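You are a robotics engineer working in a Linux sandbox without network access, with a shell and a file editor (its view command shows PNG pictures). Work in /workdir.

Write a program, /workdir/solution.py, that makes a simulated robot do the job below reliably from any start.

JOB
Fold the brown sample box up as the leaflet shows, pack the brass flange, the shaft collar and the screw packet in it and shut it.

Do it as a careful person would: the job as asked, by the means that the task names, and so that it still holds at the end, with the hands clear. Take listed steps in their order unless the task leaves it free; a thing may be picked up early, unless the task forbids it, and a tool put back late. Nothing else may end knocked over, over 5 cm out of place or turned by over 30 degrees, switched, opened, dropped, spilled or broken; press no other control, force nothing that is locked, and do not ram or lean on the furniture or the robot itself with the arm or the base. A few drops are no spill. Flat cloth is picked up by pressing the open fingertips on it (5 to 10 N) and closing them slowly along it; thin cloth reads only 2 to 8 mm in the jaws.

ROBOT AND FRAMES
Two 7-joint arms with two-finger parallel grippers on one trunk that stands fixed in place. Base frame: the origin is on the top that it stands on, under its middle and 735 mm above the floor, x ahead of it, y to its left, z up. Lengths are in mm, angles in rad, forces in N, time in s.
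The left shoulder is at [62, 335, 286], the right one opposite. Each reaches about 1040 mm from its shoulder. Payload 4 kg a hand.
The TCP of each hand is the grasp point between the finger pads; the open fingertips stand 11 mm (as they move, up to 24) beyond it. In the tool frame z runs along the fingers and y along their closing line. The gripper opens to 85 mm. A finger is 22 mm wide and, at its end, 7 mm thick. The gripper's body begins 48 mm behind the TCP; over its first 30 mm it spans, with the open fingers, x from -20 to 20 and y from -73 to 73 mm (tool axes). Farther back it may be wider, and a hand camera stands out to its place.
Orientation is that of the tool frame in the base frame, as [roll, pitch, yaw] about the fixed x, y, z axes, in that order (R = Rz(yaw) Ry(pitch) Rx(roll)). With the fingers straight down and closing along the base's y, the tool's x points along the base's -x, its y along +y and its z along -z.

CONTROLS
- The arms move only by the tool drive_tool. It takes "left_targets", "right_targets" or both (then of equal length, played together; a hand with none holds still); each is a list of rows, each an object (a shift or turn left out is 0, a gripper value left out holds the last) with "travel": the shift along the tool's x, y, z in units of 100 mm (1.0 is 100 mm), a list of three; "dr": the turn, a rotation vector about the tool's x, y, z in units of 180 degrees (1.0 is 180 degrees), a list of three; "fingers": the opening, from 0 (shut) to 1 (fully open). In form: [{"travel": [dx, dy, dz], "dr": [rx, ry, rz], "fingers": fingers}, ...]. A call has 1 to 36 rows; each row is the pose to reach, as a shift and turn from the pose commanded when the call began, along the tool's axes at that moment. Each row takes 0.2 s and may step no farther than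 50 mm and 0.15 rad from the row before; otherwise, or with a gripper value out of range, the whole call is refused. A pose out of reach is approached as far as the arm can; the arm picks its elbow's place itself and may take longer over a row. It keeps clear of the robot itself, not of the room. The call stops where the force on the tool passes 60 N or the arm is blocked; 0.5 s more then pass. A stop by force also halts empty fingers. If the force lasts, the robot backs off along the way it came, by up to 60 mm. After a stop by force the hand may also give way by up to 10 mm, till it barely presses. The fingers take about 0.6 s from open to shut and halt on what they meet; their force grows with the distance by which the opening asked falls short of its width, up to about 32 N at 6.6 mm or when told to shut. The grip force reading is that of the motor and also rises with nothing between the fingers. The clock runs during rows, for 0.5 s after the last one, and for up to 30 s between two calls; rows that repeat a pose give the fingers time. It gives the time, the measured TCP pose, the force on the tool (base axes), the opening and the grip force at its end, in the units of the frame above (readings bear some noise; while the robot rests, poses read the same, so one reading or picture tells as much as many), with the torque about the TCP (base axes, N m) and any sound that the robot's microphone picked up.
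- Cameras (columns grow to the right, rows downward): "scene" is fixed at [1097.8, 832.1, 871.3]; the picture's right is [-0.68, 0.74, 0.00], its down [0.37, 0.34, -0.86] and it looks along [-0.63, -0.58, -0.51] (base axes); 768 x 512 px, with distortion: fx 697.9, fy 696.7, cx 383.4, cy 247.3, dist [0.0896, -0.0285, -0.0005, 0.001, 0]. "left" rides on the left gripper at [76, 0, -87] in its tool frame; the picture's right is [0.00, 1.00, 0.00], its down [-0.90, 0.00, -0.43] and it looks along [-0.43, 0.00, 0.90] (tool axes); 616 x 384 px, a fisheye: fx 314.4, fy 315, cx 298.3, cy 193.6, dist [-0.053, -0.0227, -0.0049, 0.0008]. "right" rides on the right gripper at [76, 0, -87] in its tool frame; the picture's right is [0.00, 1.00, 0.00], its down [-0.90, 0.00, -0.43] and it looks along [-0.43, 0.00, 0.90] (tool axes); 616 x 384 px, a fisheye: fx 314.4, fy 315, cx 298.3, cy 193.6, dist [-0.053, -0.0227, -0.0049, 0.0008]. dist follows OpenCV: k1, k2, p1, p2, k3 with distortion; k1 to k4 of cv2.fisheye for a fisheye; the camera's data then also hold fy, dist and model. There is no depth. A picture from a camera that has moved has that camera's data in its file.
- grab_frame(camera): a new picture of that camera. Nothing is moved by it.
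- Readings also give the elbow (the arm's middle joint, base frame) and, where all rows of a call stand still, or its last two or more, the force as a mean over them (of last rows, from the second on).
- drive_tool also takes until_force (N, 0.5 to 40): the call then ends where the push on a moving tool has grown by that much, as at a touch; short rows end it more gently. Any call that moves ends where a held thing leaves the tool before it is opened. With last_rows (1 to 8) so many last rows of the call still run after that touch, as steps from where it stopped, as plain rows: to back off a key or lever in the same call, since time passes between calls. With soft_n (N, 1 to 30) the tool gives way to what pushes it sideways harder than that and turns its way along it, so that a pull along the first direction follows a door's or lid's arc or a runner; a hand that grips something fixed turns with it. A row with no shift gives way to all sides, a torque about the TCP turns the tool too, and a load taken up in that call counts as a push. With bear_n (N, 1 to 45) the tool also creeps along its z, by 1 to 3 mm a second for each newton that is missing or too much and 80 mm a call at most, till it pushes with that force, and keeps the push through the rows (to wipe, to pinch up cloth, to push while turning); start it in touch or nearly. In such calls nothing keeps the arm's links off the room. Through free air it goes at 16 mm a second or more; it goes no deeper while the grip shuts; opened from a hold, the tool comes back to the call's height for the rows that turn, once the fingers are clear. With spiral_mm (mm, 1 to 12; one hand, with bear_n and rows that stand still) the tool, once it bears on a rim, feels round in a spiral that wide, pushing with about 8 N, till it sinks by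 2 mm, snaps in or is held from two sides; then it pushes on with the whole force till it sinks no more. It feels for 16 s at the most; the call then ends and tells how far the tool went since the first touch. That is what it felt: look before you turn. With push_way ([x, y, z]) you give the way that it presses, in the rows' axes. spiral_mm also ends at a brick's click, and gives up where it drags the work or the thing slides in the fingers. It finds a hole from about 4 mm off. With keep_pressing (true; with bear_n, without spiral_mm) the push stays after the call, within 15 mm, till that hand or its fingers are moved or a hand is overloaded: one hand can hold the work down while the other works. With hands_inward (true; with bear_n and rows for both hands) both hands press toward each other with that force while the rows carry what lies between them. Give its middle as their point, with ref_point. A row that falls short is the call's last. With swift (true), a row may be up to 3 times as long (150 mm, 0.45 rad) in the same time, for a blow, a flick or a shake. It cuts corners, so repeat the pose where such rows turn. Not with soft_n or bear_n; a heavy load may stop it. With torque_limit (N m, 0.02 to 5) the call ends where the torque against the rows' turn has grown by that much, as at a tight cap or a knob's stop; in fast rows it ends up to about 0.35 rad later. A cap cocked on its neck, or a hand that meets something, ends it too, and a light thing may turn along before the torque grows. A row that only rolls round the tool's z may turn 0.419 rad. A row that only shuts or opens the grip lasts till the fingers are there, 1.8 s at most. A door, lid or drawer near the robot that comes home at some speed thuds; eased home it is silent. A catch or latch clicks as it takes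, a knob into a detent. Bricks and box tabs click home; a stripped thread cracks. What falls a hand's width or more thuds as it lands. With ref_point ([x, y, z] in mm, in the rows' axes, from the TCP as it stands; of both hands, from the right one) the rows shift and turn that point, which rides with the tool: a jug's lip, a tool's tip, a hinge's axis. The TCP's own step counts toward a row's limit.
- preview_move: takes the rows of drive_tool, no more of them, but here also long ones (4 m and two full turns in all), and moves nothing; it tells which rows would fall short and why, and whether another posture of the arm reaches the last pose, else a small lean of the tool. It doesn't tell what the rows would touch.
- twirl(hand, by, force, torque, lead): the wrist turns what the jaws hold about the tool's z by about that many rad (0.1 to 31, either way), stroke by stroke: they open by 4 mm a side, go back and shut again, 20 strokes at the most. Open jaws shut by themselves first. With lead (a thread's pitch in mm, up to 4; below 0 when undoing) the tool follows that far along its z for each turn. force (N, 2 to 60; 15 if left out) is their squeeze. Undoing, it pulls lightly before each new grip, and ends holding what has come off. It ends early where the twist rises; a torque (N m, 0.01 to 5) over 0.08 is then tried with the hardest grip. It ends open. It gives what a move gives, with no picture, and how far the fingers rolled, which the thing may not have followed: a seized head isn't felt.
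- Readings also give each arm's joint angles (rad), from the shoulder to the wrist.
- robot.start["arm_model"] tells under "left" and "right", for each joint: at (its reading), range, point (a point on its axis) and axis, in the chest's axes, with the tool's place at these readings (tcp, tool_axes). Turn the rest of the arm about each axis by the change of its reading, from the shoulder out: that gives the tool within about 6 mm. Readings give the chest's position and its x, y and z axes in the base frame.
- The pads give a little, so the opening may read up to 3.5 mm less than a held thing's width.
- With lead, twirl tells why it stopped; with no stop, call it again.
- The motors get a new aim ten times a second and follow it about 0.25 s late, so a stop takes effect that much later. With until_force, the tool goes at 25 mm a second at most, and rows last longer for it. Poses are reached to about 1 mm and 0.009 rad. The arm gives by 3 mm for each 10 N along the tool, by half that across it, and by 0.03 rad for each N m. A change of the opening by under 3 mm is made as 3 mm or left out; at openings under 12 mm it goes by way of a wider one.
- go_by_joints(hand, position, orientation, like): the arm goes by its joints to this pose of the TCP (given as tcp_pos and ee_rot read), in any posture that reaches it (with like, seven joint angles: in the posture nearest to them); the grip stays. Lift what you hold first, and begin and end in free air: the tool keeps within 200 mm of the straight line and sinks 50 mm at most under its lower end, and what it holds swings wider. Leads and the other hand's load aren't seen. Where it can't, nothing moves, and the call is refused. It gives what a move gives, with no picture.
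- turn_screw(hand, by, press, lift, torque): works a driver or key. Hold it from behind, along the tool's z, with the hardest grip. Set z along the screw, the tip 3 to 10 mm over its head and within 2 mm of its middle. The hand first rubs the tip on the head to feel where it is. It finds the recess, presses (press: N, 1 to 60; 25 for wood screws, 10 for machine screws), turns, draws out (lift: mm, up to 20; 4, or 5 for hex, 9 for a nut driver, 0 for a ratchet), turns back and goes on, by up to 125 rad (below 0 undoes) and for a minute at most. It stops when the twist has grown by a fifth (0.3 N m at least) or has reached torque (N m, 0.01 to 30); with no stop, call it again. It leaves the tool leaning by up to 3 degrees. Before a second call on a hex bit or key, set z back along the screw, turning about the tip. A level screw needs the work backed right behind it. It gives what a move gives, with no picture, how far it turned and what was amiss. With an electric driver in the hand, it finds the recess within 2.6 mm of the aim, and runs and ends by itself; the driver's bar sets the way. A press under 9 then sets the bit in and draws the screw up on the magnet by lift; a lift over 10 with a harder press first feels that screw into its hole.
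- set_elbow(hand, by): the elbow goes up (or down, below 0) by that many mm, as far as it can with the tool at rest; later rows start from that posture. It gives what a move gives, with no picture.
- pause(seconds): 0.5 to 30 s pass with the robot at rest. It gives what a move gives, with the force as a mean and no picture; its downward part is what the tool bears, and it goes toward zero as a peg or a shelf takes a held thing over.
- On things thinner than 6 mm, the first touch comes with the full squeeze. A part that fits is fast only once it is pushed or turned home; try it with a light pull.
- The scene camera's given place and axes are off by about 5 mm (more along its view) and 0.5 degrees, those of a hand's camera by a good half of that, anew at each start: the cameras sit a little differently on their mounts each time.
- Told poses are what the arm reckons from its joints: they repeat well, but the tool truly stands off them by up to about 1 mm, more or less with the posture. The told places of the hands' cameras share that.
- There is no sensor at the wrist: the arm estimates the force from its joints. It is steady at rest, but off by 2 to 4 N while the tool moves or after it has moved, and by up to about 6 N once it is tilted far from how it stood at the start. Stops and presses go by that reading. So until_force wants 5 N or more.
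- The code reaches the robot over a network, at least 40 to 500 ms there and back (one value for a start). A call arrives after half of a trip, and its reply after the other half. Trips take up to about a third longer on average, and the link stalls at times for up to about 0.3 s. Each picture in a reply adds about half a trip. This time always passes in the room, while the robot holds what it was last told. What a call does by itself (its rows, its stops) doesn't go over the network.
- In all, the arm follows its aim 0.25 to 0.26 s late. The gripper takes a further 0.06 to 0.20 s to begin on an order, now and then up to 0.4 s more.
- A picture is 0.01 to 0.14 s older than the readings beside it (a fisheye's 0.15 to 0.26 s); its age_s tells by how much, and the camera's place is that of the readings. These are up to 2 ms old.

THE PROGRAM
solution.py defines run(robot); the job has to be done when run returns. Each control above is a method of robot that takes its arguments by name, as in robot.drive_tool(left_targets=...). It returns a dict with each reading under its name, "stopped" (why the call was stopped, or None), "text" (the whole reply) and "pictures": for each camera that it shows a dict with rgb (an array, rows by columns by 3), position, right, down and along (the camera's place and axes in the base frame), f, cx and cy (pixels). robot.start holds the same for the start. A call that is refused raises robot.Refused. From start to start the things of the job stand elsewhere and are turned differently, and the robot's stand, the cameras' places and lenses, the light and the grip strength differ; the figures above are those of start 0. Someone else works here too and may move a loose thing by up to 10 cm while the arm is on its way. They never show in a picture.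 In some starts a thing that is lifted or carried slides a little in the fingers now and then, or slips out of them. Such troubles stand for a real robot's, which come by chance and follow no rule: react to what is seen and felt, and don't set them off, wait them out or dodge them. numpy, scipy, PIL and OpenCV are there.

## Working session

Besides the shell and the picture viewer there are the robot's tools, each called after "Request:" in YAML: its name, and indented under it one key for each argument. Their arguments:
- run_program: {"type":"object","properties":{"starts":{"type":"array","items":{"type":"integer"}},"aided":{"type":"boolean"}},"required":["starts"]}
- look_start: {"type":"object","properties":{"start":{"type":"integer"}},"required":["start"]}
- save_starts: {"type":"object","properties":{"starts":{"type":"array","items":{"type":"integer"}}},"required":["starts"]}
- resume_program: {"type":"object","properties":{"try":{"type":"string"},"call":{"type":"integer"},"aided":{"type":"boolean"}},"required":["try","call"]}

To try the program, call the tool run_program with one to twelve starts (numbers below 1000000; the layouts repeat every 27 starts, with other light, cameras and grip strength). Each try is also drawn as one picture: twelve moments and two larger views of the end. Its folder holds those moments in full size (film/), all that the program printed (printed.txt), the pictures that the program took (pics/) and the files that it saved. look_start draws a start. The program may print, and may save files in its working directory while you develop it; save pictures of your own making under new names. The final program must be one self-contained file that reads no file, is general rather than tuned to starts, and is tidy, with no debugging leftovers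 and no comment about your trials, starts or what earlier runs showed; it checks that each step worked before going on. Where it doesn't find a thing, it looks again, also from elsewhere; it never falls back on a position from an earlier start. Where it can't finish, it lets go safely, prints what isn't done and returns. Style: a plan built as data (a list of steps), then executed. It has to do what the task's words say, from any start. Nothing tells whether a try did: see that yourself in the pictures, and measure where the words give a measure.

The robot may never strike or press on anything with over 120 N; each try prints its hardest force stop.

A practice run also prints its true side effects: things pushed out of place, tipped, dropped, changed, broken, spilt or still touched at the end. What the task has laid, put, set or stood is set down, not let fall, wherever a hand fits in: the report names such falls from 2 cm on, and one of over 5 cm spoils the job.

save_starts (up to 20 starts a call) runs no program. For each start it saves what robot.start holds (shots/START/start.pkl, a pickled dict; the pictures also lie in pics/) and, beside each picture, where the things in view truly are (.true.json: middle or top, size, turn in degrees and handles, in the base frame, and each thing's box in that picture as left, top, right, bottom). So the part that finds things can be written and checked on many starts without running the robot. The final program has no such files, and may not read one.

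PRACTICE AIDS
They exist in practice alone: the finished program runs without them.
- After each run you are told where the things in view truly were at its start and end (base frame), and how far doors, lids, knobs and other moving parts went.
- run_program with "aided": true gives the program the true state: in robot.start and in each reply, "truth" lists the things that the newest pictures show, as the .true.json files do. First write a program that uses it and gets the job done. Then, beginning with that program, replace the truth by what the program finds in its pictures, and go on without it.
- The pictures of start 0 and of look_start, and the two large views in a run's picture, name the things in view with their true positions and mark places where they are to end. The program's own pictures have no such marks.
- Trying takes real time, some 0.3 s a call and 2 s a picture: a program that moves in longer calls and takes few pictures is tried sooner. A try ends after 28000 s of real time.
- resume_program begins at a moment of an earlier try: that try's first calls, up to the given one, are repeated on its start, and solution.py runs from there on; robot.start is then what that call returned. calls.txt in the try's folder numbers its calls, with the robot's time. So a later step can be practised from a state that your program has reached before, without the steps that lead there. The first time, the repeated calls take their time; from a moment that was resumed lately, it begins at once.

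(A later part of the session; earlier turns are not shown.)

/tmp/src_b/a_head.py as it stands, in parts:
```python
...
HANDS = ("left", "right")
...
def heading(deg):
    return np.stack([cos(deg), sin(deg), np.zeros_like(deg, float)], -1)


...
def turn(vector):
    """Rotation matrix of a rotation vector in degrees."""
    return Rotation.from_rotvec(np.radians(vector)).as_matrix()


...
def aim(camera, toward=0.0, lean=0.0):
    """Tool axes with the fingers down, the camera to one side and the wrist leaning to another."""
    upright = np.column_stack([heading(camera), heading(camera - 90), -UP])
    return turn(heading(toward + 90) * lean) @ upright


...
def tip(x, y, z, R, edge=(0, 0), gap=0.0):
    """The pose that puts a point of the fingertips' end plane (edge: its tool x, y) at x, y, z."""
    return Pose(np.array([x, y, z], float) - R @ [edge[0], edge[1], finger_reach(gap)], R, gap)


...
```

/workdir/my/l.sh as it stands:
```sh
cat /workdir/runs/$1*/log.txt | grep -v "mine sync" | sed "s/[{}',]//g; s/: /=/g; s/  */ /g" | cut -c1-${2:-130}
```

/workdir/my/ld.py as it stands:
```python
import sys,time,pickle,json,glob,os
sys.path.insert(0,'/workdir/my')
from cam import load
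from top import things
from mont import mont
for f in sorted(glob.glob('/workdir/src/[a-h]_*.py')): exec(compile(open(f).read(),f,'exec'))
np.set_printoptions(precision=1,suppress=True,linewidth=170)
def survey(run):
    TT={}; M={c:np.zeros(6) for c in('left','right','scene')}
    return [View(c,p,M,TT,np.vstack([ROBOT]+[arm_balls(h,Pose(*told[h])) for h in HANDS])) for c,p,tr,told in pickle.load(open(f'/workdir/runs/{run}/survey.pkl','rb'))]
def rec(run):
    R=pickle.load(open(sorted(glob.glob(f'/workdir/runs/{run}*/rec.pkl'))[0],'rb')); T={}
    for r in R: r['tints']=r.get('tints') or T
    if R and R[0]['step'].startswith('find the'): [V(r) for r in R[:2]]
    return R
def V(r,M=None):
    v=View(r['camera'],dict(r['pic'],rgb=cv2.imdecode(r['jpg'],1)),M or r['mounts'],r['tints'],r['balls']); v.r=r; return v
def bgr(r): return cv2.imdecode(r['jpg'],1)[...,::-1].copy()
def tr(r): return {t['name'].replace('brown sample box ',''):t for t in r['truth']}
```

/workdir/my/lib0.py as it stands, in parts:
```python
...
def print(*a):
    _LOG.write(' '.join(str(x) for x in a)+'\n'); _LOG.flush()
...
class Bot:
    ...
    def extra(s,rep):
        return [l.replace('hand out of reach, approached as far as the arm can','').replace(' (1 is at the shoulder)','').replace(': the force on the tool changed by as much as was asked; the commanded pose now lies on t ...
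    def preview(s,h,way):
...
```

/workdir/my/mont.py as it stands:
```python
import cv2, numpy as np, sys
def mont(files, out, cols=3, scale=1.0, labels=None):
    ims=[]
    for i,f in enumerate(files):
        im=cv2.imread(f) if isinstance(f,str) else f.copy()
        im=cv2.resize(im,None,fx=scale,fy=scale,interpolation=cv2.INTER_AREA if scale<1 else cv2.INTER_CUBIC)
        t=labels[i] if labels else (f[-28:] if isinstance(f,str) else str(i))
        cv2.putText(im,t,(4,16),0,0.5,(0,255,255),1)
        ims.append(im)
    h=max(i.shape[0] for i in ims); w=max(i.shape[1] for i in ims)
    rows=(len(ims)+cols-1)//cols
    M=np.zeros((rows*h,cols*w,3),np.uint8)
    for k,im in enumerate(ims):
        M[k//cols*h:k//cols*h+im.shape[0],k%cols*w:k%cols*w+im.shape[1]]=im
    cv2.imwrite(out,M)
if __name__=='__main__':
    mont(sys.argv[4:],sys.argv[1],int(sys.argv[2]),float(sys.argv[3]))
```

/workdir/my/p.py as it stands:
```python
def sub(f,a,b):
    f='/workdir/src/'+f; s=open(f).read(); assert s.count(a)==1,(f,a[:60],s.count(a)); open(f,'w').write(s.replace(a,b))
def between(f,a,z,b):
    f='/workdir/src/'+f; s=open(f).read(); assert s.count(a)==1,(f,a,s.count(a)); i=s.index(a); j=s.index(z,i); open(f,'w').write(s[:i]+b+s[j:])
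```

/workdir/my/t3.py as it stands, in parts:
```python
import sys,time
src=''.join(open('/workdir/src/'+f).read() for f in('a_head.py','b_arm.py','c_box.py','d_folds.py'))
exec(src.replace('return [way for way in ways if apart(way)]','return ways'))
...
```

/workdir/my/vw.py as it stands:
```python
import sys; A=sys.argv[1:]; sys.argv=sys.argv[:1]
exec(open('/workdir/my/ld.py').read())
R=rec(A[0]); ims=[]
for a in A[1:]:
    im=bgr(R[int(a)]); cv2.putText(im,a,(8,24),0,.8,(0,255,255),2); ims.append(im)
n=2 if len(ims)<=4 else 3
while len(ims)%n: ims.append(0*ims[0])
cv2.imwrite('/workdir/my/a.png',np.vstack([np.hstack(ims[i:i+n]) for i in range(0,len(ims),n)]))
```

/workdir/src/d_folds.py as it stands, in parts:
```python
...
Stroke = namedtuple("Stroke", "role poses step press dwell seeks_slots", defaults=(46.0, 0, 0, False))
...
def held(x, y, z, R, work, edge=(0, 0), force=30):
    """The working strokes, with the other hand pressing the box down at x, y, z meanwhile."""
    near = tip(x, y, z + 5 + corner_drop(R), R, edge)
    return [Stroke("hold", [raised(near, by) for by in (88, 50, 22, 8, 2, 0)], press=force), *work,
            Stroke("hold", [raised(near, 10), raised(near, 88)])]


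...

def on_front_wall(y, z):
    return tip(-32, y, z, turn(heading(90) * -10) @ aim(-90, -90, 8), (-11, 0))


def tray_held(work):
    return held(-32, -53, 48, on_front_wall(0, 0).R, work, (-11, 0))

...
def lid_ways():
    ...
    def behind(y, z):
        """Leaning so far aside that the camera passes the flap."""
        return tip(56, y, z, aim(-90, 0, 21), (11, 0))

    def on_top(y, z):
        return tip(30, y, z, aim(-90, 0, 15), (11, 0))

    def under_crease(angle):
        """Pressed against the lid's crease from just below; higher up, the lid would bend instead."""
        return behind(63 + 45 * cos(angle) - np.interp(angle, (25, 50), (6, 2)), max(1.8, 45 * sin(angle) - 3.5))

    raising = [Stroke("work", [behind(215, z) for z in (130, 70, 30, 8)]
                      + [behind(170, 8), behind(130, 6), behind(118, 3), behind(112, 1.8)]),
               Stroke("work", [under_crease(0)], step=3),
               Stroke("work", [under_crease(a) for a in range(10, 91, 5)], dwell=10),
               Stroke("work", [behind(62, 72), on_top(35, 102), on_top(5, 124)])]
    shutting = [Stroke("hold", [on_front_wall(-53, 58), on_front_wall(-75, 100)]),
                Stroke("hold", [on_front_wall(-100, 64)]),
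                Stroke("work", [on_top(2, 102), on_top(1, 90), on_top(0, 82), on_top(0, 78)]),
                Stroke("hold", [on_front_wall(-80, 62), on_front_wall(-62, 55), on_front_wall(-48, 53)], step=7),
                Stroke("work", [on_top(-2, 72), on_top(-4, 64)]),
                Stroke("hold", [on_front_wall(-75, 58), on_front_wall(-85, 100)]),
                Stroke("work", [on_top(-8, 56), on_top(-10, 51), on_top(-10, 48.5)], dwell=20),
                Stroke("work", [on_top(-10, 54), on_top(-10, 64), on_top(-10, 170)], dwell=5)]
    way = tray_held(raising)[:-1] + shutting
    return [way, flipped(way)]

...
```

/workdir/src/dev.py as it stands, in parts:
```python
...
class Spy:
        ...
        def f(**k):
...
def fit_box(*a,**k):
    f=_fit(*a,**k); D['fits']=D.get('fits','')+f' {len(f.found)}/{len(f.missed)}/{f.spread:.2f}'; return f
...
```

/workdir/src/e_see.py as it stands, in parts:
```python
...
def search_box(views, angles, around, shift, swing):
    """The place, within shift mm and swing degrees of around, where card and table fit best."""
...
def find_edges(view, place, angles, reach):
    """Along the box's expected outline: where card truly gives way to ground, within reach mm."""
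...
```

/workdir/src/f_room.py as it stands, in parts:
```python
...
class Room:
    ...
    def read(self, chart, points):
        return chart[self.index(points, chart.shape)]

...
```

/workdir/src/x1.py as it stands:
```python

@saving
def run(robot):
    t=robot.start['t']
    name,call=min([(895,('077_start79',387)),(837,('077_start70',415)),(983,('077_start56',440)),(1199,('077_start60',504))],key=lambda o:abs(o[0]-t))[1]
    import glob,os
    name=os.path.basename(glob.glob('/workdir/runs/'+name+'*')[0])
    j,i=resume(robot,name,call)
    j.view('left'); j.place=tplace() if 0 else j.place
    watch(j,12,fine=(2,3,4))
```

```bash
cd /workdir; python3 - <<'E'
exec(open('/workdir/my/p.py').read())
sub('d_folds.py','''               Stroke("work", [behind(62, 72), on_top(35, 102), on_top(5, 124)])]''','''               Stroke("work", [behind(61, 51), behind(54, 56), behind(45, 61), behind(35, 66)], step=4)]''')
sub('d_folds.py','''Stroke("work", [on_top(2, 102), on_top(1, 90), on_top(0, 82), on_top(0, 78)]),''','''Stroke("work", [on_top(20, 73), on_top(0, 82), on_top(0, 78)]),''')
sub('d_folds.py','''def on_front_wall(y, z):
    return tip(-32, y, z, turn(heading(90) * -10) @ aim(-90, -90, 8), (-11, 0))


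def tray_held(work):
    return held(-32, -53, 48, on_front_wall(0, 0).R, work, (-11, 0))''','''def on_front_wall(y, z, lean=8):
    return tip(-32, y, z, turn(heading(90) * -10) @ aim(-90, -90, lean), (-11, 0))


def tray_held(work):
    return held(-32, -56, 48, on_front_wall(0, 0, 15).R, work, (-11, 0))''')
sub('d_folds.py','''[on_front_wall(-53, 58), on_front_wall(-75, 100)]),
                Stroke("hold", [on_front_wall(-100, 64)]),''','''[on_front_wall(-58, 58, 15), on_front_wall(-100, 64)]),''')
E
sed -i 's/fine=(2,3,4)/fine=(4,6,7,8)/' src/x1.py; sh my/mk.sh "dev.py x1.py"
```

```text
(no output)
```

Request:
resume_program:
  try: "077_start79"
  call: 387
  aided: true

```text
start 79: the program ran to its end; ended at 984 s after 46 calls; force stops 0; side effects: none; picture: runs/080_start79/film.png
truly, at the start (base frame, mm): brown sample box middle [196.0, -46.0, 2.0], turned 87.0 degrees; brass flange middle [157.0, 131.0, 9.0], turned -106.0 degrees; brown sample box inside top [194.0, -46.0, 3.0], turned 87.0 degrees; shaft collar middle [162.0, -300.0, 9.0], turned 31.0 degrees; screw packet middle [180.0, 217.0, 9.0], turned -47.0 degrees; brown sample box right front ear middle [288.0, 48.0, 2.0], turned to -0.0 degrees (shut 90.0, open 0.0); brown sample box inner wall middle [331.0, -54.0, 2.0], turned to -0.0 degrees (shut 90.0, open 0.0); brown sample box wall top middle [306.0, -52.0, 2.0], turned to -0.0 degrees (shut 90.0, open 0.0); brown sample box left front ear middle [277.0, -150.0, 2.0], turned to -0.0 degrees (shut 90.0, open 0.0); brown sample box front wall middle [280.0, -51.0, 2.0], turned to -0.0 degrees (shut 90.0, open 0.0); brown sample box right side middle [202.0, 53.0, 2.0], turned to 0.0 degrees (shut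 90.0, open 0.0); brown sample box left side middle [190.0, -145.0, 2.0], turned to -0.0 degrees (shut 90.0, open 0.0); brown sample box right back ear middle [118.0, 58.0, 2.0], turned to 0.0 degrees (shut 90.0, open 0.0)
truly, at the end (base frame, mm): brown sample box middle [236.0, -152.0, 2.0], turned 9.0 degrees; brass flange middle [189.0, -142.0, 12.0], turned -37.0 degrees; brown sample box inside top [235.0, -150.0, 3.0], turned 9.0 degrees; shaft collar middle [274.0, -129.0, 12.0], turned -140.0 degrees; screw packet middle [237.0, -176.0, 12.0], turned -172.0 degrees; brown sample box lid flap middle [230.0, -117.0, 153.0], turned to 40.2 degrees (shut 90.0, open 0.0); brown sample box wall top middle [245.0, -210.0, 46.0], turned to 93.1 degrees (shut 90.0, open 0.0); brown sample box front wall middle [245.0, -213.0, 24.0], turned to 89.4 degrees (shut 90.0, open 0.0); brown sample box inner wall middle [244.0, -206.0, 24.0], turned to 86.0 degrees (shut 90.0, open 0.0); brown sample box left lid wing middle [157.0, -110.0, 87.0], turned to 93.0 degrees (shut 90.0, open 0.0); brown sample box lid middle [225.0, -82.0, 90.0], turned to 57.6 degrees (shut 90.0, open 0.0); brown sample box right side middle [311.0, -140.0, 24.0], turned to 89.9 degrees (shut 90.0, open 0.0); brown sample box right lid wing middle [298.0, -87.0, 87.0], turned to 91.6 degrees (shut 90.0, open 0.0); brown sample box left side middle [161.0, -164.0, 24.0], turned to 91.5 degrees (shut 90.0, open 0.0); brown sample box left back ear middle [177.0, -102.0, 23.0], turned to 88.8 degrees (shut 90.0, open 0.0); brown sample box back wall middle [224.0, -77.0, 19.0], turned to 52.1 degrees (shut 90.0, open 0.0)
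truly, parts that move: brown sample box right front ear turns from 90 (shut) to 0 (open) degrees: -0 at the start, -0 to 89.6 on the way, 89.6 at the end; brown sample box inner wall turns from 90 (shut) to 0 (open) degrees: -0 at the start, -0 to 86 on the way, 86 at the end; brown sample box wall top turns from 90 (shut) to 0 (open) degrees: -0 at the start, -0 to 93.7 on the way, 93.1 at the end; brown sample box left front ear turns from 90 (shut) to 0 (open) degrees: -0 at the start, -0 to 89.6 on the way, 89.6 at the end; brown sample box front wall turns from 90 (shut) to 0 (open) degrees: -0 at the start, -0 to 90.5 on the way, 89.4 at the end; brown sample box right side turns from 90 (shut) to 0 (open) degrees: 0 at the start, 0 to 90 on the way, 89.9 at the end; brown sample box left side turns from 90 (shut) to 0 (open) degrees: -0 at the start, -0 to 91.6 on the way, 91.5 at the end; brown sample box right back ear turns from 90 (shut) to 0 (open) degrees: 0 at the start, 0 to 90.1 on the way, 90.1 at the end
```

```bash
cd /workdir; cat runs/080_start79/log.txt | cut -c1-170
```

```text
  mine sync 389 left [ 0.3 -1.   0.1] 0.5
lid 2 1 0 19
  pressed [ 31.3 -65.9  46.2] [-0.4, -1.3, 29.7] 
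#394 s1w v1 [-55 124   2] F [-2  0 -3] o0 rfe=90 rs=90 iw=85 wt=94 fw=90 rbe=88 lfe=90 ls=92 lbe=89 bw=4 l=87 rlw=93 llw=93 lf=69 |=[ 241 -163    1]
#396 s2w v2 [-56 117   1] F [-2  7  2] o0 l=92
#398 s3w v3 [-56  73  42] F [-2  2  2] o0 lbe=90 bw=87 l=58 |=[ 241 -164    2]
#401 s4w v4 [-55  73  51] F [-1  0 -1] o0 lbe=89 bw=82
#403 s4w v5 [-56  65  56] F [0 0 1] o0 l=60
#405 s4w v6 [-55  57  61] F [-1  1  0] o0 l=64
#407 s4w v7 [-56  47  66] F [0 0 1] o0 bw=83 l=66 rlw=92
#409 s5h v8 [  31 -111   54] F [1 1 1] o0 iw=86 fw=89 rbe=89
#411 s6w v9 [-30  31  74] F [-2 -1  0] o0 l=67
  mine sync 412 left [0.4 1.7 0.2] 0.2
#413 s6w v10 [-30  13  82] F [-1 -2  0] o0 l=68
#415 s6w v11 [-30  10  78] F [ 0 -1  1] o0 bw=84 l=71
#417 s7h v12 [ 31 -92  51] F [ 0 -1  1] o0 
#419 s7h v13 [ 31 -73  45] F [ 0 -1  2] o0 l=72 |=[ 241 -162    3]
#421 s7h v14 [ 31 -60  42] F [ 0 -1  1] o0 wt=93 bw=85 l=74 |=[ 236 -151    8]
#423 s8w v15 [-30   9  74] F [1 0 3] o0 l=76 lf=70 |=[ 236 -151    9]
#425 s8w v16 [-29   7  70] F [ 0  5 11] o0 bw=86 l=78 lf=72 |=[ 236 -150    9]
  mine sync 426 right [-1.1 -0.6 -8.6] 0.2
#427 s9h v17 [ 31 -97  90] F [1 0 0] o0 l=83 lf=59
#429 s10w v18 [-29   0  52] F [1 2 7] o0 rbe=90 lbe=90 bw=91 l=86 lf=24 |=[ 236 -151    9]
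#432 s11w v19 [-31   1 170] F [0 0 0] o0 lbe=89 bw=52 l=58 lf=40 |=[ 236 -152    9]
```

```bash
cd /workdir; python3 - <<'E'
exec(open('/workdir/my/p.py').read())
sub('d_folds.py','''[on_front_wall(-58, 58, 15), on_front_wall(-100, 64)]),''','''[on_front_wall(-58, 62, 15), on_front_wall(-100, 75), on_front_wall(-105, 100)]),
                Stroke("hold", [on_front_wall(-100, 64)]),''')
E
sed -i 's/fine=(4,6,7,8)/fine=(8,9,11)/' src/x1.py; sh my/mk.sh "dev.py x1.py"
```

```text
(no output)
```

Request:
resume_program:
  try: "077_start79"
  call: 387
  aided: true

```text
start 79: the program ran to its end; ended at 982 s after 42 calls; force stops 0; side effects: none; picture: runs/081_start79/film.png
truly, at the start (base frame, mm): brown sample box middle [196.0, -46.0, 2.0], turned 87.0 degrees; brass flange middle [157.0, 131.0, 9.0], turned -106.0 degrees; brown sample box inside top [194.0, -46.0, 3.0], turned 87.0 degrees; shaft collar middle [162.0, -300.0, 9.0], turned 31.0 degrees; screw packet middle [180.0, 217.0, 9.0], turned -47.0 degrees; brown sample box right front ear middle [288.0, 48.0, 2.0], turned to -0.0 degrees (shut 90.0, open 0.0); brown sample box inner wall middle [331.0, -54.0, 2.0], turned to -0.0 degrees (shut 90.0, open 0.0); brown sample box wall top middle [306.0, -52.0, 2.0], turned to -0.0 degrees (shut 90.0, open 0.0); brown sample box left front ear middle [277.0, -150.0, 2.0], turned to -0.0 degrees (shut 90.0, open 0.0); brown sample box front wall middle [280.0, -51.0, 2.0], turned to -0.0 degrees (shut 90.0, open 0.0); brown sample box right side middle [202.0, 53.0, 2.0], turned to 0.0 degrees (shut 90.0, open 0.0); brown sample box left side middle [190.0, -145.0, 2.0], turned to -0.0 degrees (shut 90.0, open 0.0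); brown sample box right back ear middle [118.0, 58.0, 2.0], turned to 0.0 degrees (shut 90.0, open 0.0)
truly, at the end (base frame, mm): brown sample box middle [241.0, -162.0, 2.0], turned 5.0 degrees; brown sample box inside top [241.0, -161.0, 3.0], turned 5.0 degrees; brown sample box wall top middle [246.0, -221.0, 46.0], turned to 93.6 degrees (shut 90.0, open 0.0); brown sample box front wall middle [246.0, -224.0, 24.0], turned to 89.4 degrees (shut 90.0, open 0.0); brown sample box lid flap middle [245.0, -213.0, 28.0], turned to 86.4 degrees (shut 90.0, open 0.0); brown sample box inner wall middle [246.0, -217.0, 24.0], turned to 85.5 degrees (shut 90.0, open 0.0); brown sample box lid middle [241.0, -155.0, 46.0], turned to 93.1 degrees (shut 90.0, open 0.0); brown sample box right lid wing middle [312.0, -152.0, 30.0], turned to 91.4 degrees (shut 90.0, open 0.0); brown sample box right side middle [318.0, -156.0, 24.0], turned to 89.9 degrees (shut 90.0, open 0.0); brown sample box left lid wing middle [170.0, -164.0, 30.0], turned to 92.6 degrees (shut 90.0, open 0.0); brown sample box left side middle [166.0, -169.0, 24.0], turned to 91.5 degrees (shut 90.0, open 0.0); brown sample box back wall middle [236.0, -100.0, 24.0], turned to 87.2 degrees (shut 90.0, open 0.0)
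truly, parts that move: brown sample box right front ear turns from 90 (shut) to 0 (open) degrees: -0 at the start, -0 to 89.6 on the way, 89.6 at the end; brown sample box inner wall turns from 90 (shut) to 0 (open) degrees: -0 at the start, -0 to 85.5 on the way, 85.5 at the end; brown sample box wall top turns from 90 (shut) to 0 (open) degrees: -0 at the start, -0 to 93.7 on the way, 93.6 at the end; brown sample box left front ear turns from 90 (shut) to 0 (open) degrees: -0 at the start, -0 to 89.6 on the way, 89.6 at the end; brown sample box front wall turns from 90 (shut) to 0 (open) degrees: -0 at the start, -0 to 90.4 on the way, 89.4 at the end; brown sample box right side turns from 90 (shut) to 0 (open) degrees: 0 at the start, 0 to 90 on the way, 89.9 at the end; brown sample box left side turns from 90 (shut) to 0 (open) degrees: -0 at the start, -0 to 91.6 on the way, 91.5 at the end; brown sample box right back ear turns from 90 (shut) to 0 (open) degrees: 0 at the start, 0 to 89.4 on the way, 89.4 at the end
```

```bash
cd /workdir; cat runs/081_start79/log.txt | cut -c1-170
```

```text
lid 2 1 0 19
  pressed [ 30.5 -65.7  46. ] [-1.1, -1.2, 30.1] 
#394 s1w v1 [-56 123   1] F [-1  0  0] o0 rfe=90 rs=90 iw=85 wt=94 fw=89 rbe=88 lfe=90 ls=92 lbe=89 bw=4 l=88 rlw=93 llw=93 lf=69 |=[ 241 -163    1]
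#396 s2w v2 [-58 117   1] F [0 6 3] o0 fw=90 l=92 |=[ 241 -164    2]
#398 s3w v3 [-57  73  41] F [-1  2  1] o0 lbe=90 bw=88 l=58
#401 s4w v4 [-57  46  65] F [ 0 -1 -1] o0 lbe=89 bw=83 l=66 |=[ 241 -165    3]
  mine sync 402 right [ 0.3 -0.6 -7.9] 0.5
#403 s5h v5 [  32 -117   91] F [ 1 -1  0] o0 iw=86 fw=89 rbe=89
#405 s6h v6 [  31 -111   62] F [ 1 -1  2] o0 
#407 s7w v7 [-31  11  77] F [ 0 -1  0] o0 bw=84 l=71 rlw=92
#409 s8h v8 [ 31 -90  60] F [ 2 -2  1] o0 
#411 s8h v9 [ 30 -73  53] F [ 2 -2  1] o0 lf=72
#413 s8h v10 [ 31 -59  50] F [ 1 -3  0] o0 lf=95 |=[ 241 -164    4]
#415 s9w v11 [-31   8  72] F [2 0 2] o0 bw=85 l=75 lf=98 |=[ 241 -163    4]
#417 s9w v12 [-31   8  64] F [0 0 0] o0 bw=86 l=81 rlw=91 lf=94 |=[ 241 -163    5]
#419 s10h v13 [ 31 -95  98] F [1 0 1] o0 lf=92
#421 s11w v14 [-31   2  56] F [ 1 -2  0] o0 bw=87 l=87 lf=90
#423 s11w v15 [-31   1  51] F [ 0 -1  0] o0 l=91 lf=88
#425 s11w v16 [-32   1  49] F [-1 -2  1] o0 l=93 lf=86
  mine sync 427 left [-1.  -0.1 -1.4] 0.3
#428 s12w v17 [-31   1 169] F [ 0 -1  0] o0 lbe=90 |=[ 241 -162    5]
```

```bash
cd /workdir; grep -H "SHORT" runs/0[67]*/log.txt | sed 's/runs\///; s/\/log.txt//; s/out of reach, approached as far as the arm can//' | cut -c1-150 | awk '{k=$1; c[k]++; if(c[k]<=2) print}' | head -40; for s in 69 61; do echo "== $s"; sh my/l.sh 077_start$s 150 | grep -v -E "^ (mine|HEARD|JOINTS)" | (if [ $s = 69 ]; then head -32; else grep -E "TROUBLE|transfer|grip|find .* collar|survey|cal " | head -40; fi); done
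```

```text
064_start23:   SHORT 8 right hand : row 7 (row 7: joint 6, 7 at its end (1 is at the shoulder); short by 5.0 mm and 0.052 rad)
069_start24:   SHORT 385 right hand : row 3 (row 3: joint 4 at its end (1 is at the shoulder); short by 28.0 mm and 0.0 rad)
069_start24:   SHORT 387 right hand : row 1 (row 1: joint 4 at its end (1 is at the shoulder); short by 24.0 mm and 0.0 rad)
071_start40:   SHORT 207 right hand : row 18 (row 18: joint 4 at its end (1 is at the shoulder); short by 9.0 mm and 0.052 rad)
071_start40:   SHORT 208 right hand : row 1 (row 1: joint 4 at its end (1 is at the shoulder); short by 25.0 mm and 0.14 rad)
077_start54:   SHORT 8 right hand : row 7 (row 7: joint 6, 7 at its end (1 is at the shoulder); short by 5.0 mm and 0.035 rad)
077_start56:   SHORT 451 right hand : row 4 (row 4: the arm would meet the other arm; short by 33.0 mm and 0.0 rad)
077_start56:   SHORT 454 right hand : row 1 (row 1: the arm would meet the other arm; short by 24.0 mm and 0.0 rad)
077_start60:   SHORT 424 right hand : row 4 (row 4: the arm would meet the other arm; short by 4.0 mm and 0.017 rad)
077_start65:   SHORT 683 right hand : row 4 (row 4: the arm would meet the other arm; short by 13.0 mm and 0.0 rad)
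077_start65:   SHORT 692 right hand : row 4 (row 4: the arm would meet the other arm; short by 18.0 mm and 0.0 rad)
077_start79:   SHORT 514 left hand : row 5 (row 5: the arm would meet the other arm; short by 35.0 mm and 0.0 rad)
077_start79:   SHORT 544 left hand : row 4 (row 4: the arm would meet the other arm; short by 21.0 mm and 0.0 rad)
== 69
unfold the arms [call 0 t=0 real=2]
 go_by_joints right [-0.59 0.11 0.02 1.7 0.0 1.33 -0.61]
 go_by_joints left [-0.57 0.1 0.05 1.71 -0.01 1.33 -0.6]
find the blank and the items [call 8 t=22 real=20]
 find 20 v5 flange [ 48. 236. 0.] err [5. 4.] 
 find 20 v5 collar [140. 272. 0.] err [-3. 1.] 
 find 20 v5 packet [ 48.7 -160. 60.9] err [5.7 5. ] -10.054603576660156
 survey [177.9 86.9 -63.7] err [-2.1 1.9 0.3] 640/105/0.20
check the cameras [call 20 t=48 real=64]
 cal [179.6 84.5 -63.7] err [-0.4 -0.5 0.3] 379/64/0.22 265/10/0.24 194/11/0.35 44/15/1.25 0/0/100.00 178/6/0.43 62/12/1.68 1609/55/0.17 [1.56 -1.44 -
choose where to fold [call 33 t=73 real=91]
fold the right side [call 33 t=73 real=157]
 transfer 33 collar left lean 40 w 40 [140. 272. 330.] -> [290. 400. 60.]
 find 36 v10 collar [140. 270. 0.] err [-3. -1.] 
 grip 39 left 40.2 39.7 [134.8 272.7 13.2] [-0.8 -0.8 1.1]
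 find 46 v11 collar [290.5 400. 0. ] err [ 0.5 -2. ] 
 transfer 46 flange left lean 40 w 28 [ 48. 236. 285.] -> [390. 380. 270.]
 find 50 v12 flange [ 42. 230. 0.] err [-1. -2.] 
 grip 54 left 30.0 40.3 [ 41.8 234.8 15.8] [0.3 -1.2 0.4]
 find 61 v13 flange [390. 380.1 0. ] err [-1. -2.9] 
 drag 61 -> [140. 100. -60.]
 loc 73 v15 [135.3 103.5 -65. ] err [-0.7 0.5 -0. ] moved 3.4 399/21/0.15
 drag 73 -> [240. 120. -70.]
 loc 84 v17 [218. 115.3 -64.2] err [-1. 0.3 -0.2] moved 2.9 423/4/0.15
 drag 84 -> [140. 140. -60.]
 loc 96 v19 [142.6 139. -66.6] err [-0.4 -2. 0.4] moved 5.4 388/21/0.17
 drag 96 -> [240. 160. -70.]
 loc 107 v21 [216.4 156. -66.3] err [-0.6 -1. -0.3] moved 1.7 421/9/0.15
 drag 107 -> [240. 160. -70.]
 loc 118 v23 [245.5 159.2 -66. ] err [-0.5 -0.8 0. ] moved 1.5 404/9/0.15
 drag 118 -> [240. 160. -70.]
 loc 130 v25 [240.2 160.9 -65.9] err [-0.8 -1.1 0.1] moved 1.0 489/2/0.14
== 61
 find 20 v5 collar [ 206. -166. 0.] err [1. 0.] 
 survey [147.6 7.7 65.3] err [0.6 1.7 0.3] 379/157/0.32
 TROUBLE 33 the views of the blank disagree
 TROUBLE 48 the views of the blank disagree
 TROUBLE 63 the views of the blank disagree
 cal [145.1 6.8 64.5] err [-1.9 0.8 -0.5] 288/47/0.23 165/3/0.38 133/18/0.48 59/3/1.14 8/17/3.99 87/3/0.93 31/47/2.43 1018/119/0.25 287/42/0.23 165/3/
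 transfer 78 collar right lean 10 w 40 [ 206. -166. 45.] -> [ 250. -420. 330.]
 find 81 v22 collar [ 204. -168. 0.] err [-1. -2.] 
 grip 85 right 38.5 28.8 [ 201.6 -170.7 7.8] [-0.7 -0.5 -0.4]
 find 92 v23 collar [ 250.6 -420.1 0. ] err [-3.4 1.9] 
 transfer 92 packet left lean 30 w 55 [179.8 303.1 356.4] -> [270. 500. 330.]
 grip 98 left 54.0 28.9 [175.4 303.6 11.1] [1.4 1.8 1.1]
 transfer 105 flange right lean 30 w 28 [ 106. -208. 75.] -> [ 230. -300. 0.]
 grip 112 right 29.9 28.9 [ 100. -214.5 15.6] [-0.4 -1.0 0.2]
 grip 166 left 2.9 24.2 [ 60.9 -126.2 25.6] [0.2 -0.4 1.8]
 transfer 320 flange right lean 20 w 28 [ 229.4 -300. 15. ] -> [194.1 50.6 9.3]
 grip 325 right 29.5 29.5 [ 223.6 -302. 12.2] [-1.1 -0.8 -1.1]
 transfer 338 collar right lean 10 w 40 [ 250.6 -420.1 330. ] -> [276.7 63.1 189.6]
 find 341 v89 collar [ 250.6 -420.1 0. ] err [-3.4 1.9] 
 grip 344 right 0.0 23.0 [ 247.5 -418.5 5.4] [-0.3 -0.8 -0.7]
 TROUBLE 344 the shaft collar is not rightly in the fingers
 find 353 v92 collar [ 202.6 -348.1 0. ] err [-2.4 0.9] 
 transfer 353 collar left lean 10 w 40 [ 202.6 -348.1 45. ] -> [276.2 63.6 189.4]
 find 355 v93 collar [ 202.6 -350.1 0. ] err [-2.4 -1.1] 
 grip 358 left 40.0 29.0 [ 199.3 -352.5 7.9] [0.7 2.0 1.4]
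 TROUBLE 359 there is no way to the tray
 find 369 v96 collar [ 201.9 -348.8 0. ] err [-3.1 1.2] 
 transfer 369 collar left lean 10 w 40 [ 201.9 -348.8 45. ] -> [276.5 63.6 189.4]
 find 371 v97 collar [ 203.9 -350.8 0. ] err [-1.1 -0.8] 
 grip 374 left 40.0 28.8 [ 201.1 -352.8 7.7] [1.2 1.5 1.4]
 TROUBLE 375 there is no way to the tray
 find 386 v100 collar [ 201.2 -349.5 0. ] err [-3.8 0.5] 
 transfer 386 collar left lean 10 w 40 [ 201.2 -349.5 45. ] -> [276.7 64.6 189.4]
 find 388 v101 collar [ 203.2 -351.5 0. ] err [-1.8 -1.5] 
 grip 391 left 40.0 28.8 [ 200.6 -354.5 6.8] [0.0 2.0 3.0]
 TROUBLE 392 there is no way to the tray
 find 403 v104 collar [ 202.4 -350.3 0. ] err [-2.6 0.7] 
 transfer 403 collar left lean 10 w 40 [ 202.4 -350.3 45. ] -> [276.5 63.5 189.3]
 find 405 v105 collar [ 204.4 -352.3 0. ] err [-0.6 -1.3] 
 grip 408 left 40.0 28.3 [ 202. -355. 7.] [1.5 1.6 1.8]
```

```bash
cd /workdir; cat > my/t27.py <<'E'
import sys; A=sys.argv[1:]; sys.argv=sys.argv[:1]
exec(open('/workdir/my/ld.py').read())
for run in A:
    R=rec(run); T={}; M={c:np.zeros(6) for c in HANDS}
    for r in R[:6]: r['tints']=T
    Vs=[V(r,M) for r in R[:6]]; b=[tr(r)['brown sample box'] for r in R[:6] if 'brown sample box' in tr(r)][0]; true=np.r_[b['centre'][:2],b['yaw']]
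    p=search_box(Vs[:2],{},(180,0,0),300,180); f=fit_box(Vs,p,{})
    print(run,true,p,f.place,len(f.found),len(f.missed),{k:v.round(2).tolist() for k,v in T.items()})
    for reach in (2.5,8): print('   ',[(len(e.panel),len(e.missed)) for e in [find_edges(v,f.place,{},reach) for v in Vs]])
E
python3 my/t27.py 077_start66 077_start74 077_start61 077_start69; python3 my/vw.py 077_start66 0 1 2 3 4 5
```

```text
077_start66 [  57. -186.  -88.] [  60. -184.  -88.] [  58.6 -180.3  -88.1] 306 289 {'left': [-0.05000000074505806, -0.10999999940395355, 5.079999923706055], 'right': [-0.03999999910593033, -0.09000000357627869, 5.0]}
    [(71, 70), (185, 34), (0, 0), (27, 112), (10, 6), (13, 67)]
    [(115, 14), (214, 24), (0, 0), (88, 44), (31, 0), (28, 47)]
077_start74 [234.  -3.  85.] [232.  -4.  84.] [234.8  -3.9  84.1] 263 264 {'left': [-0.029999999329447746, -0.15000000596046448, 5.28000020980835], 'right': [-0.03999999910593033, -0.14000000059604645, 5.309999942779541]}
    [(103, 84), (110, 64), (0, 7), (0, 37), (46, 20), (4, 52)]
    [(132, 38), (113, 91), (3, 2), (0, 39), (53, 10), (4, 54)]
077_start61 [147.   6.  65.] [144.   8.  64.] [147.6   7.7  65.3] 379 157 {'left': [-0.05999999865889549, -0.11999999731779099, 5.260000228881836], 'right': [-0.07999999821186066, -0.10000000149011612, 5.269999980926514]}
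    [(132, 23), (109, 21), (53, 7), (4, 18), (55, 43), (26, 45)]
    [(173, 3), (154, 8), (65, 3), (9, 14), (99, 8), (30, 45)]
077_start69 [180.  85. -64.] [180.  88. -64.] [177.9  86.9 -63.7] 640 105 {'left': [-0.05999999865889549, -0.10000000149011612, 4.880000114440918], 'right': [-0.09000000357627869, -0.05999999865889549, 4.960000038146973]}
    [(264, 8), (127, 58), (33, 17), (0, 0), (158, 10), (58, 12)]
    [(282, 4), (198, 9), (51, 4), (0, 0), (197, 0), (70, 11)]
```

View /workdir/my/a.png

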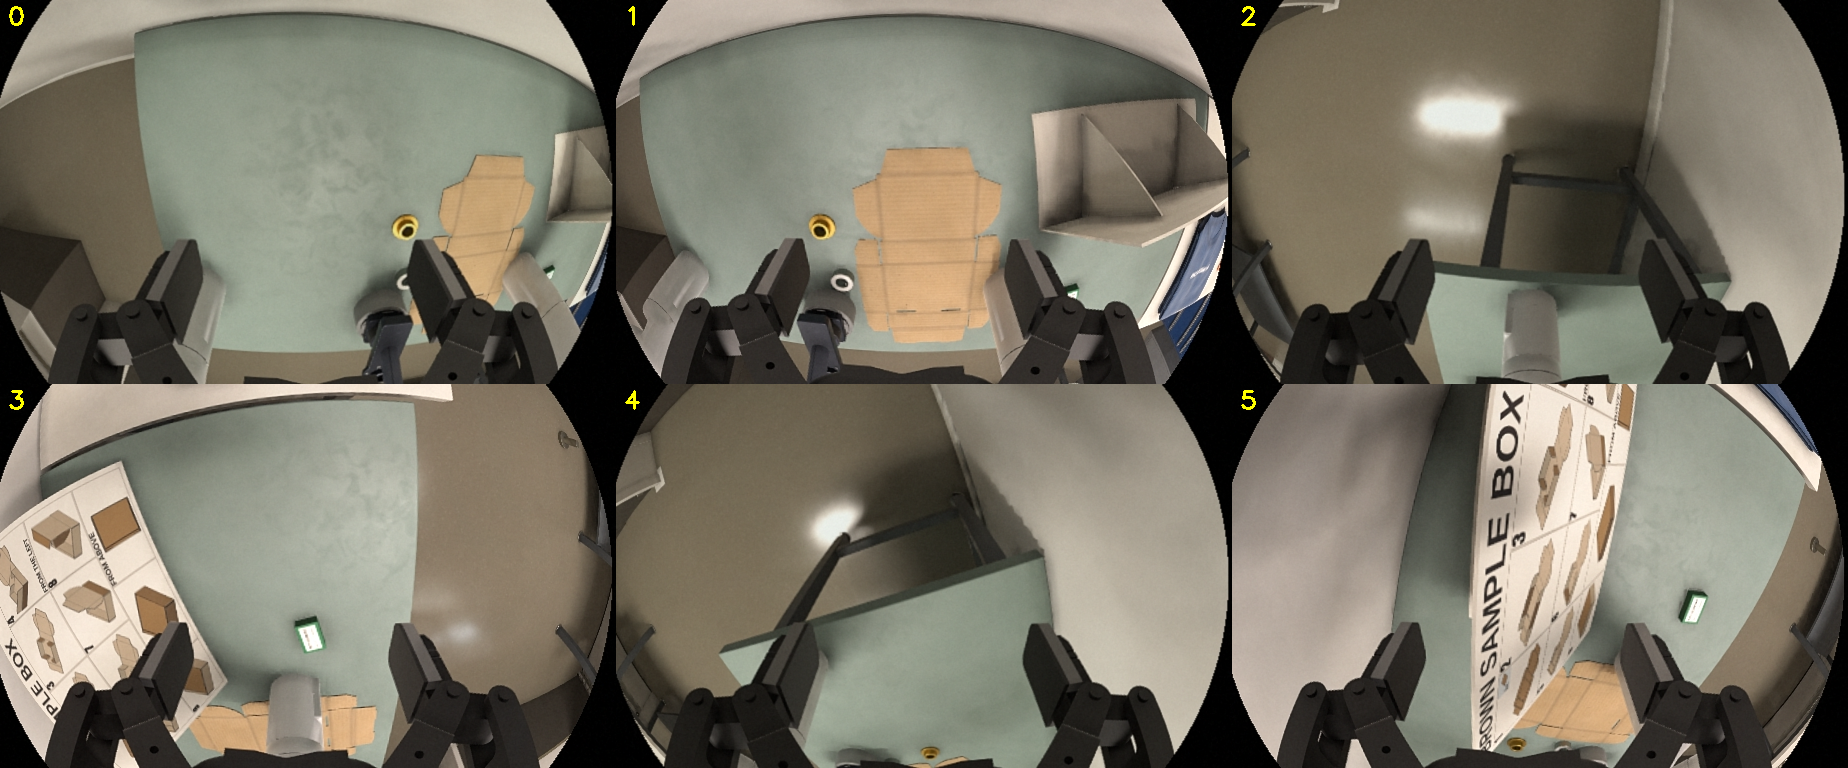

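```bash
cd /workdir; cat my/t24.py; cat > my/t28.py <<'E'
import sys; A=sys.argv[1:]; sys.argv=sys.argv[:1]
exec(open('/workdir/my/ld.py').read())
def calib(run,verbose=True):
    R=rec(run); T={}; M={c:np.zeros(6) for c in HANDS}
    for r in R[:10]: r['tints']=T
    Vs=[V(r,M) for r in R[:10]]; b=[tr(r)['brown sample box'] for r in R[:6] if 'brown sample box' in tr(r)][0]; true=np.r_[b['centre'][:2],b['yaw']]
    ok=[i for i,r in enumerate(R[:10]) if r['step'].startswith(('find','check')) and (i<6 or r['step'].startswith('check'))]
    for name,idx in (('all',ok),('near',ok[:2]+ok[6:])):
        for m in M.values(): m[:]=0
        f=fit_box([Vs[i] for i in idx],true,{},(14,10,5,3,3),HANDS)
        print(run,name,f.place-true,len(f.found),len(f.missed),'%.2f'%f.spread,[(len(e.panel),len(e.missed)) for e in [find_edges(Vs[i],f.place,{},2.5) for i in ok]],M['left'].round(2).tolist(),M['right'].round(2).tolist())
for run in A: calib(run)
E
python3 my/t28.py 077_start66 077_start74 077_start61 077_start69 077_start54
```

```text
# draw found (green) / missed (red) outline points at the true place
import sys; B=sys.argv[1:]; sys.argv=sys.argv[:1]+['x']
exec(open('/workdir/my/ov.py').read().split("if __name__")[0])
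import inspect
src=open('/workdir/src/e_see.py').read(); s=src[src.index('def find_edges'):src.index('Fit = namedtuple')]
exec(s.replace('def find_edges','def dbg').replace('return Edges(','return spot,edge,found,missed\n    Edges('))
ims=[]
for a in B:
    run,i=a.split(':'); r=rec(run)[int(i)]; T=tr(r); b=T['brown sample box']; v=V(r)
    place=np.r_[b['centre'][:2],b['yaw']]; ang={**r['angles'],**{n:t['now'] for n,t in T.items() if 'now' in t and n in r['angles']}}
    f=fit_box([v],place+(2,-2,.5),ang); print(a,r['step'],f.place-place,len(f.found),len(f.missed),'%.2f'%f.spread)
    spot,edge,found,missed=dbg(v,f.place,f.angles,4); im=cv2.resize(bgr(r),None,fx=1.5,fy=1.5)
    for P,c in((edge[found],(0,255,0)),(spot[missed],(0,0,255))):
        for q in proj(v,P)[0]: cv2.circle(im,tuple(((q+.5)*1.5-.5).round().astype(int)),1,c,-1)
    cv2.putText(im,a,(8,24),0,.7,(0,255,255),2); ims.append(im)
if len(ims)%2: ims.append(0*ims[0])
cv2.imwrite('/workdir/my/a.png',np.vstack([np.hstack(ims[i:i+2]) for i in range(0,len(ims),2)]))
077_start66 all [-1.1  0.3 -0. ] 547 83 0.36 [(123, 20), (215, 26), (0, 0), (119, 21), (20, 5), (70, 11)] [-1.4, 1.38, 1.02, -0.14, -0.16, 0.04] [3.21, 0.41, -3.25, -0.27, 0.31, -0.09]
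077_start66 near [ 0.2  2.6 -0.1] 312 73 1.07 [(121, 25), (191, 48), (0, 0), (94, 16), (19, 6), (21, 41)] [-2.21, 0.65, 1.0, -0.08, -0.21, 0.05] [2.2, 0.14, -2.66, -0.11, 0.19, 0.0]
077_start74 all [-0.4  0.3 -0.3] 272 299 0.72 [(122, 69), (113, 73), (0, 24), (0, 36), (33, 43), (4, 54)] [0.6, 0.98, -0.46, -0.15, 0.01, -0.03] [-1.42, 0.33, 0.64, 0.0, -0.09, -0.0]
077_start74 near [ 1.7 -0.5 -0.3] 234 107 1.21 [(122, 40), (112, 67), (1, 10), (0, 43), (48, 31), (4, 56)] [0.99, 0.33, -0.29, -0.04, 0.08, 0.02] [-0.99, -0.44, 0.51, 0.06, -0.06, -0.0]
077_start61 all [-1.6  0.3 -0.5] 1041 180 0.25 [(164, 5), (137, 15), (56, 4), (4, 38), (75, 19), (19, 58), (173, 2), (102, 20), (183, 2), (128, 17)] [1.58, 0.21, 1.38, 0.04, -0.23, 0.21] [0.74, 2.57, -1.21, -0.14, 0.24, -0.16]
077_start61 near [-1.6 -0.3 -0.5] 894 61 0.31 [(164, 4), (141, 14), (56, 8), (2, 48), (83, 13), (13, 61), (174, 2), (101, 20), (187, 1), (127, 20)] [1.72, 0.99, 1.54, 0.14, -0.19, 0.17] [1.1, 2.1, -1.19, -0.19, 0.25, -0.15]
077_start69 all [-0.4 -0.5  0.3] 1607 53 0.17 [(275, 4), (196, 8), (42, 12), (0, 0), (185, 2), (57, 10), (147, 5), (231, 2), (219, 3), (255, 7)] [1.53, -1.45, -2.45, -0.03, 0.16, -0.09] [1.61, 3.2, -0.7, 0.15, 0.09, -0.09]
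077_start69 near [-0.5 -0.2  0.2] 1320 29 0.22 [(274, 4), (195, 8), (42, 14), (0, 0), (184, 2), (28, 32), (146, 5), (231, 1), (220, 3), (254, 8)] [1.57, -1.47, -2.5, -0.03, 0.12, -0.01] [1.54, 2.7, -0.68, 0.02, 0.07, -0.01]
077_start54 all [-0.6 -0.3 -0. ] 436 101 0.40 [(137, 3), (107, 47), (23, 5), (33, 25), (59, 4), (77, 17)] [1.46, 0.76, -0.29, -0.08, 0.18, -0.11] [0.51, 2.34, -0.65, -0.29, 0.06, 0.07]
077_start54 near [ 1.8  1.6 -0. ] 241 55 0.98 [(136, 5), (105, 50), (13, 9), (28, 22), (57, 11), (75, 30)] [0.41, -0.56, -1.01, 0.02, 0.12, -0.05] [-0.4, 1.37, -0.7, -0.17, -0.04, 0.03]
```

```bash
cd /workdir; python3 my/t24.py 077_start74:0 077_start74:1 077_start61:1 077_start61:5
```

```text
077_start74:0 find the blank and the items [ 3.   1.5 -0.2] 124 26 0.65
077_start74:1 find the blank and the items [ 0.3 -2.  -0.3] 115 66 0.70
077_start61:1 find the blank and the items [ 2.   3.8 -0.8] 133 18 0.47
077_start61:5 find the blank and the items [10.6 -5.1 -0.5] 31 43 2.07
```

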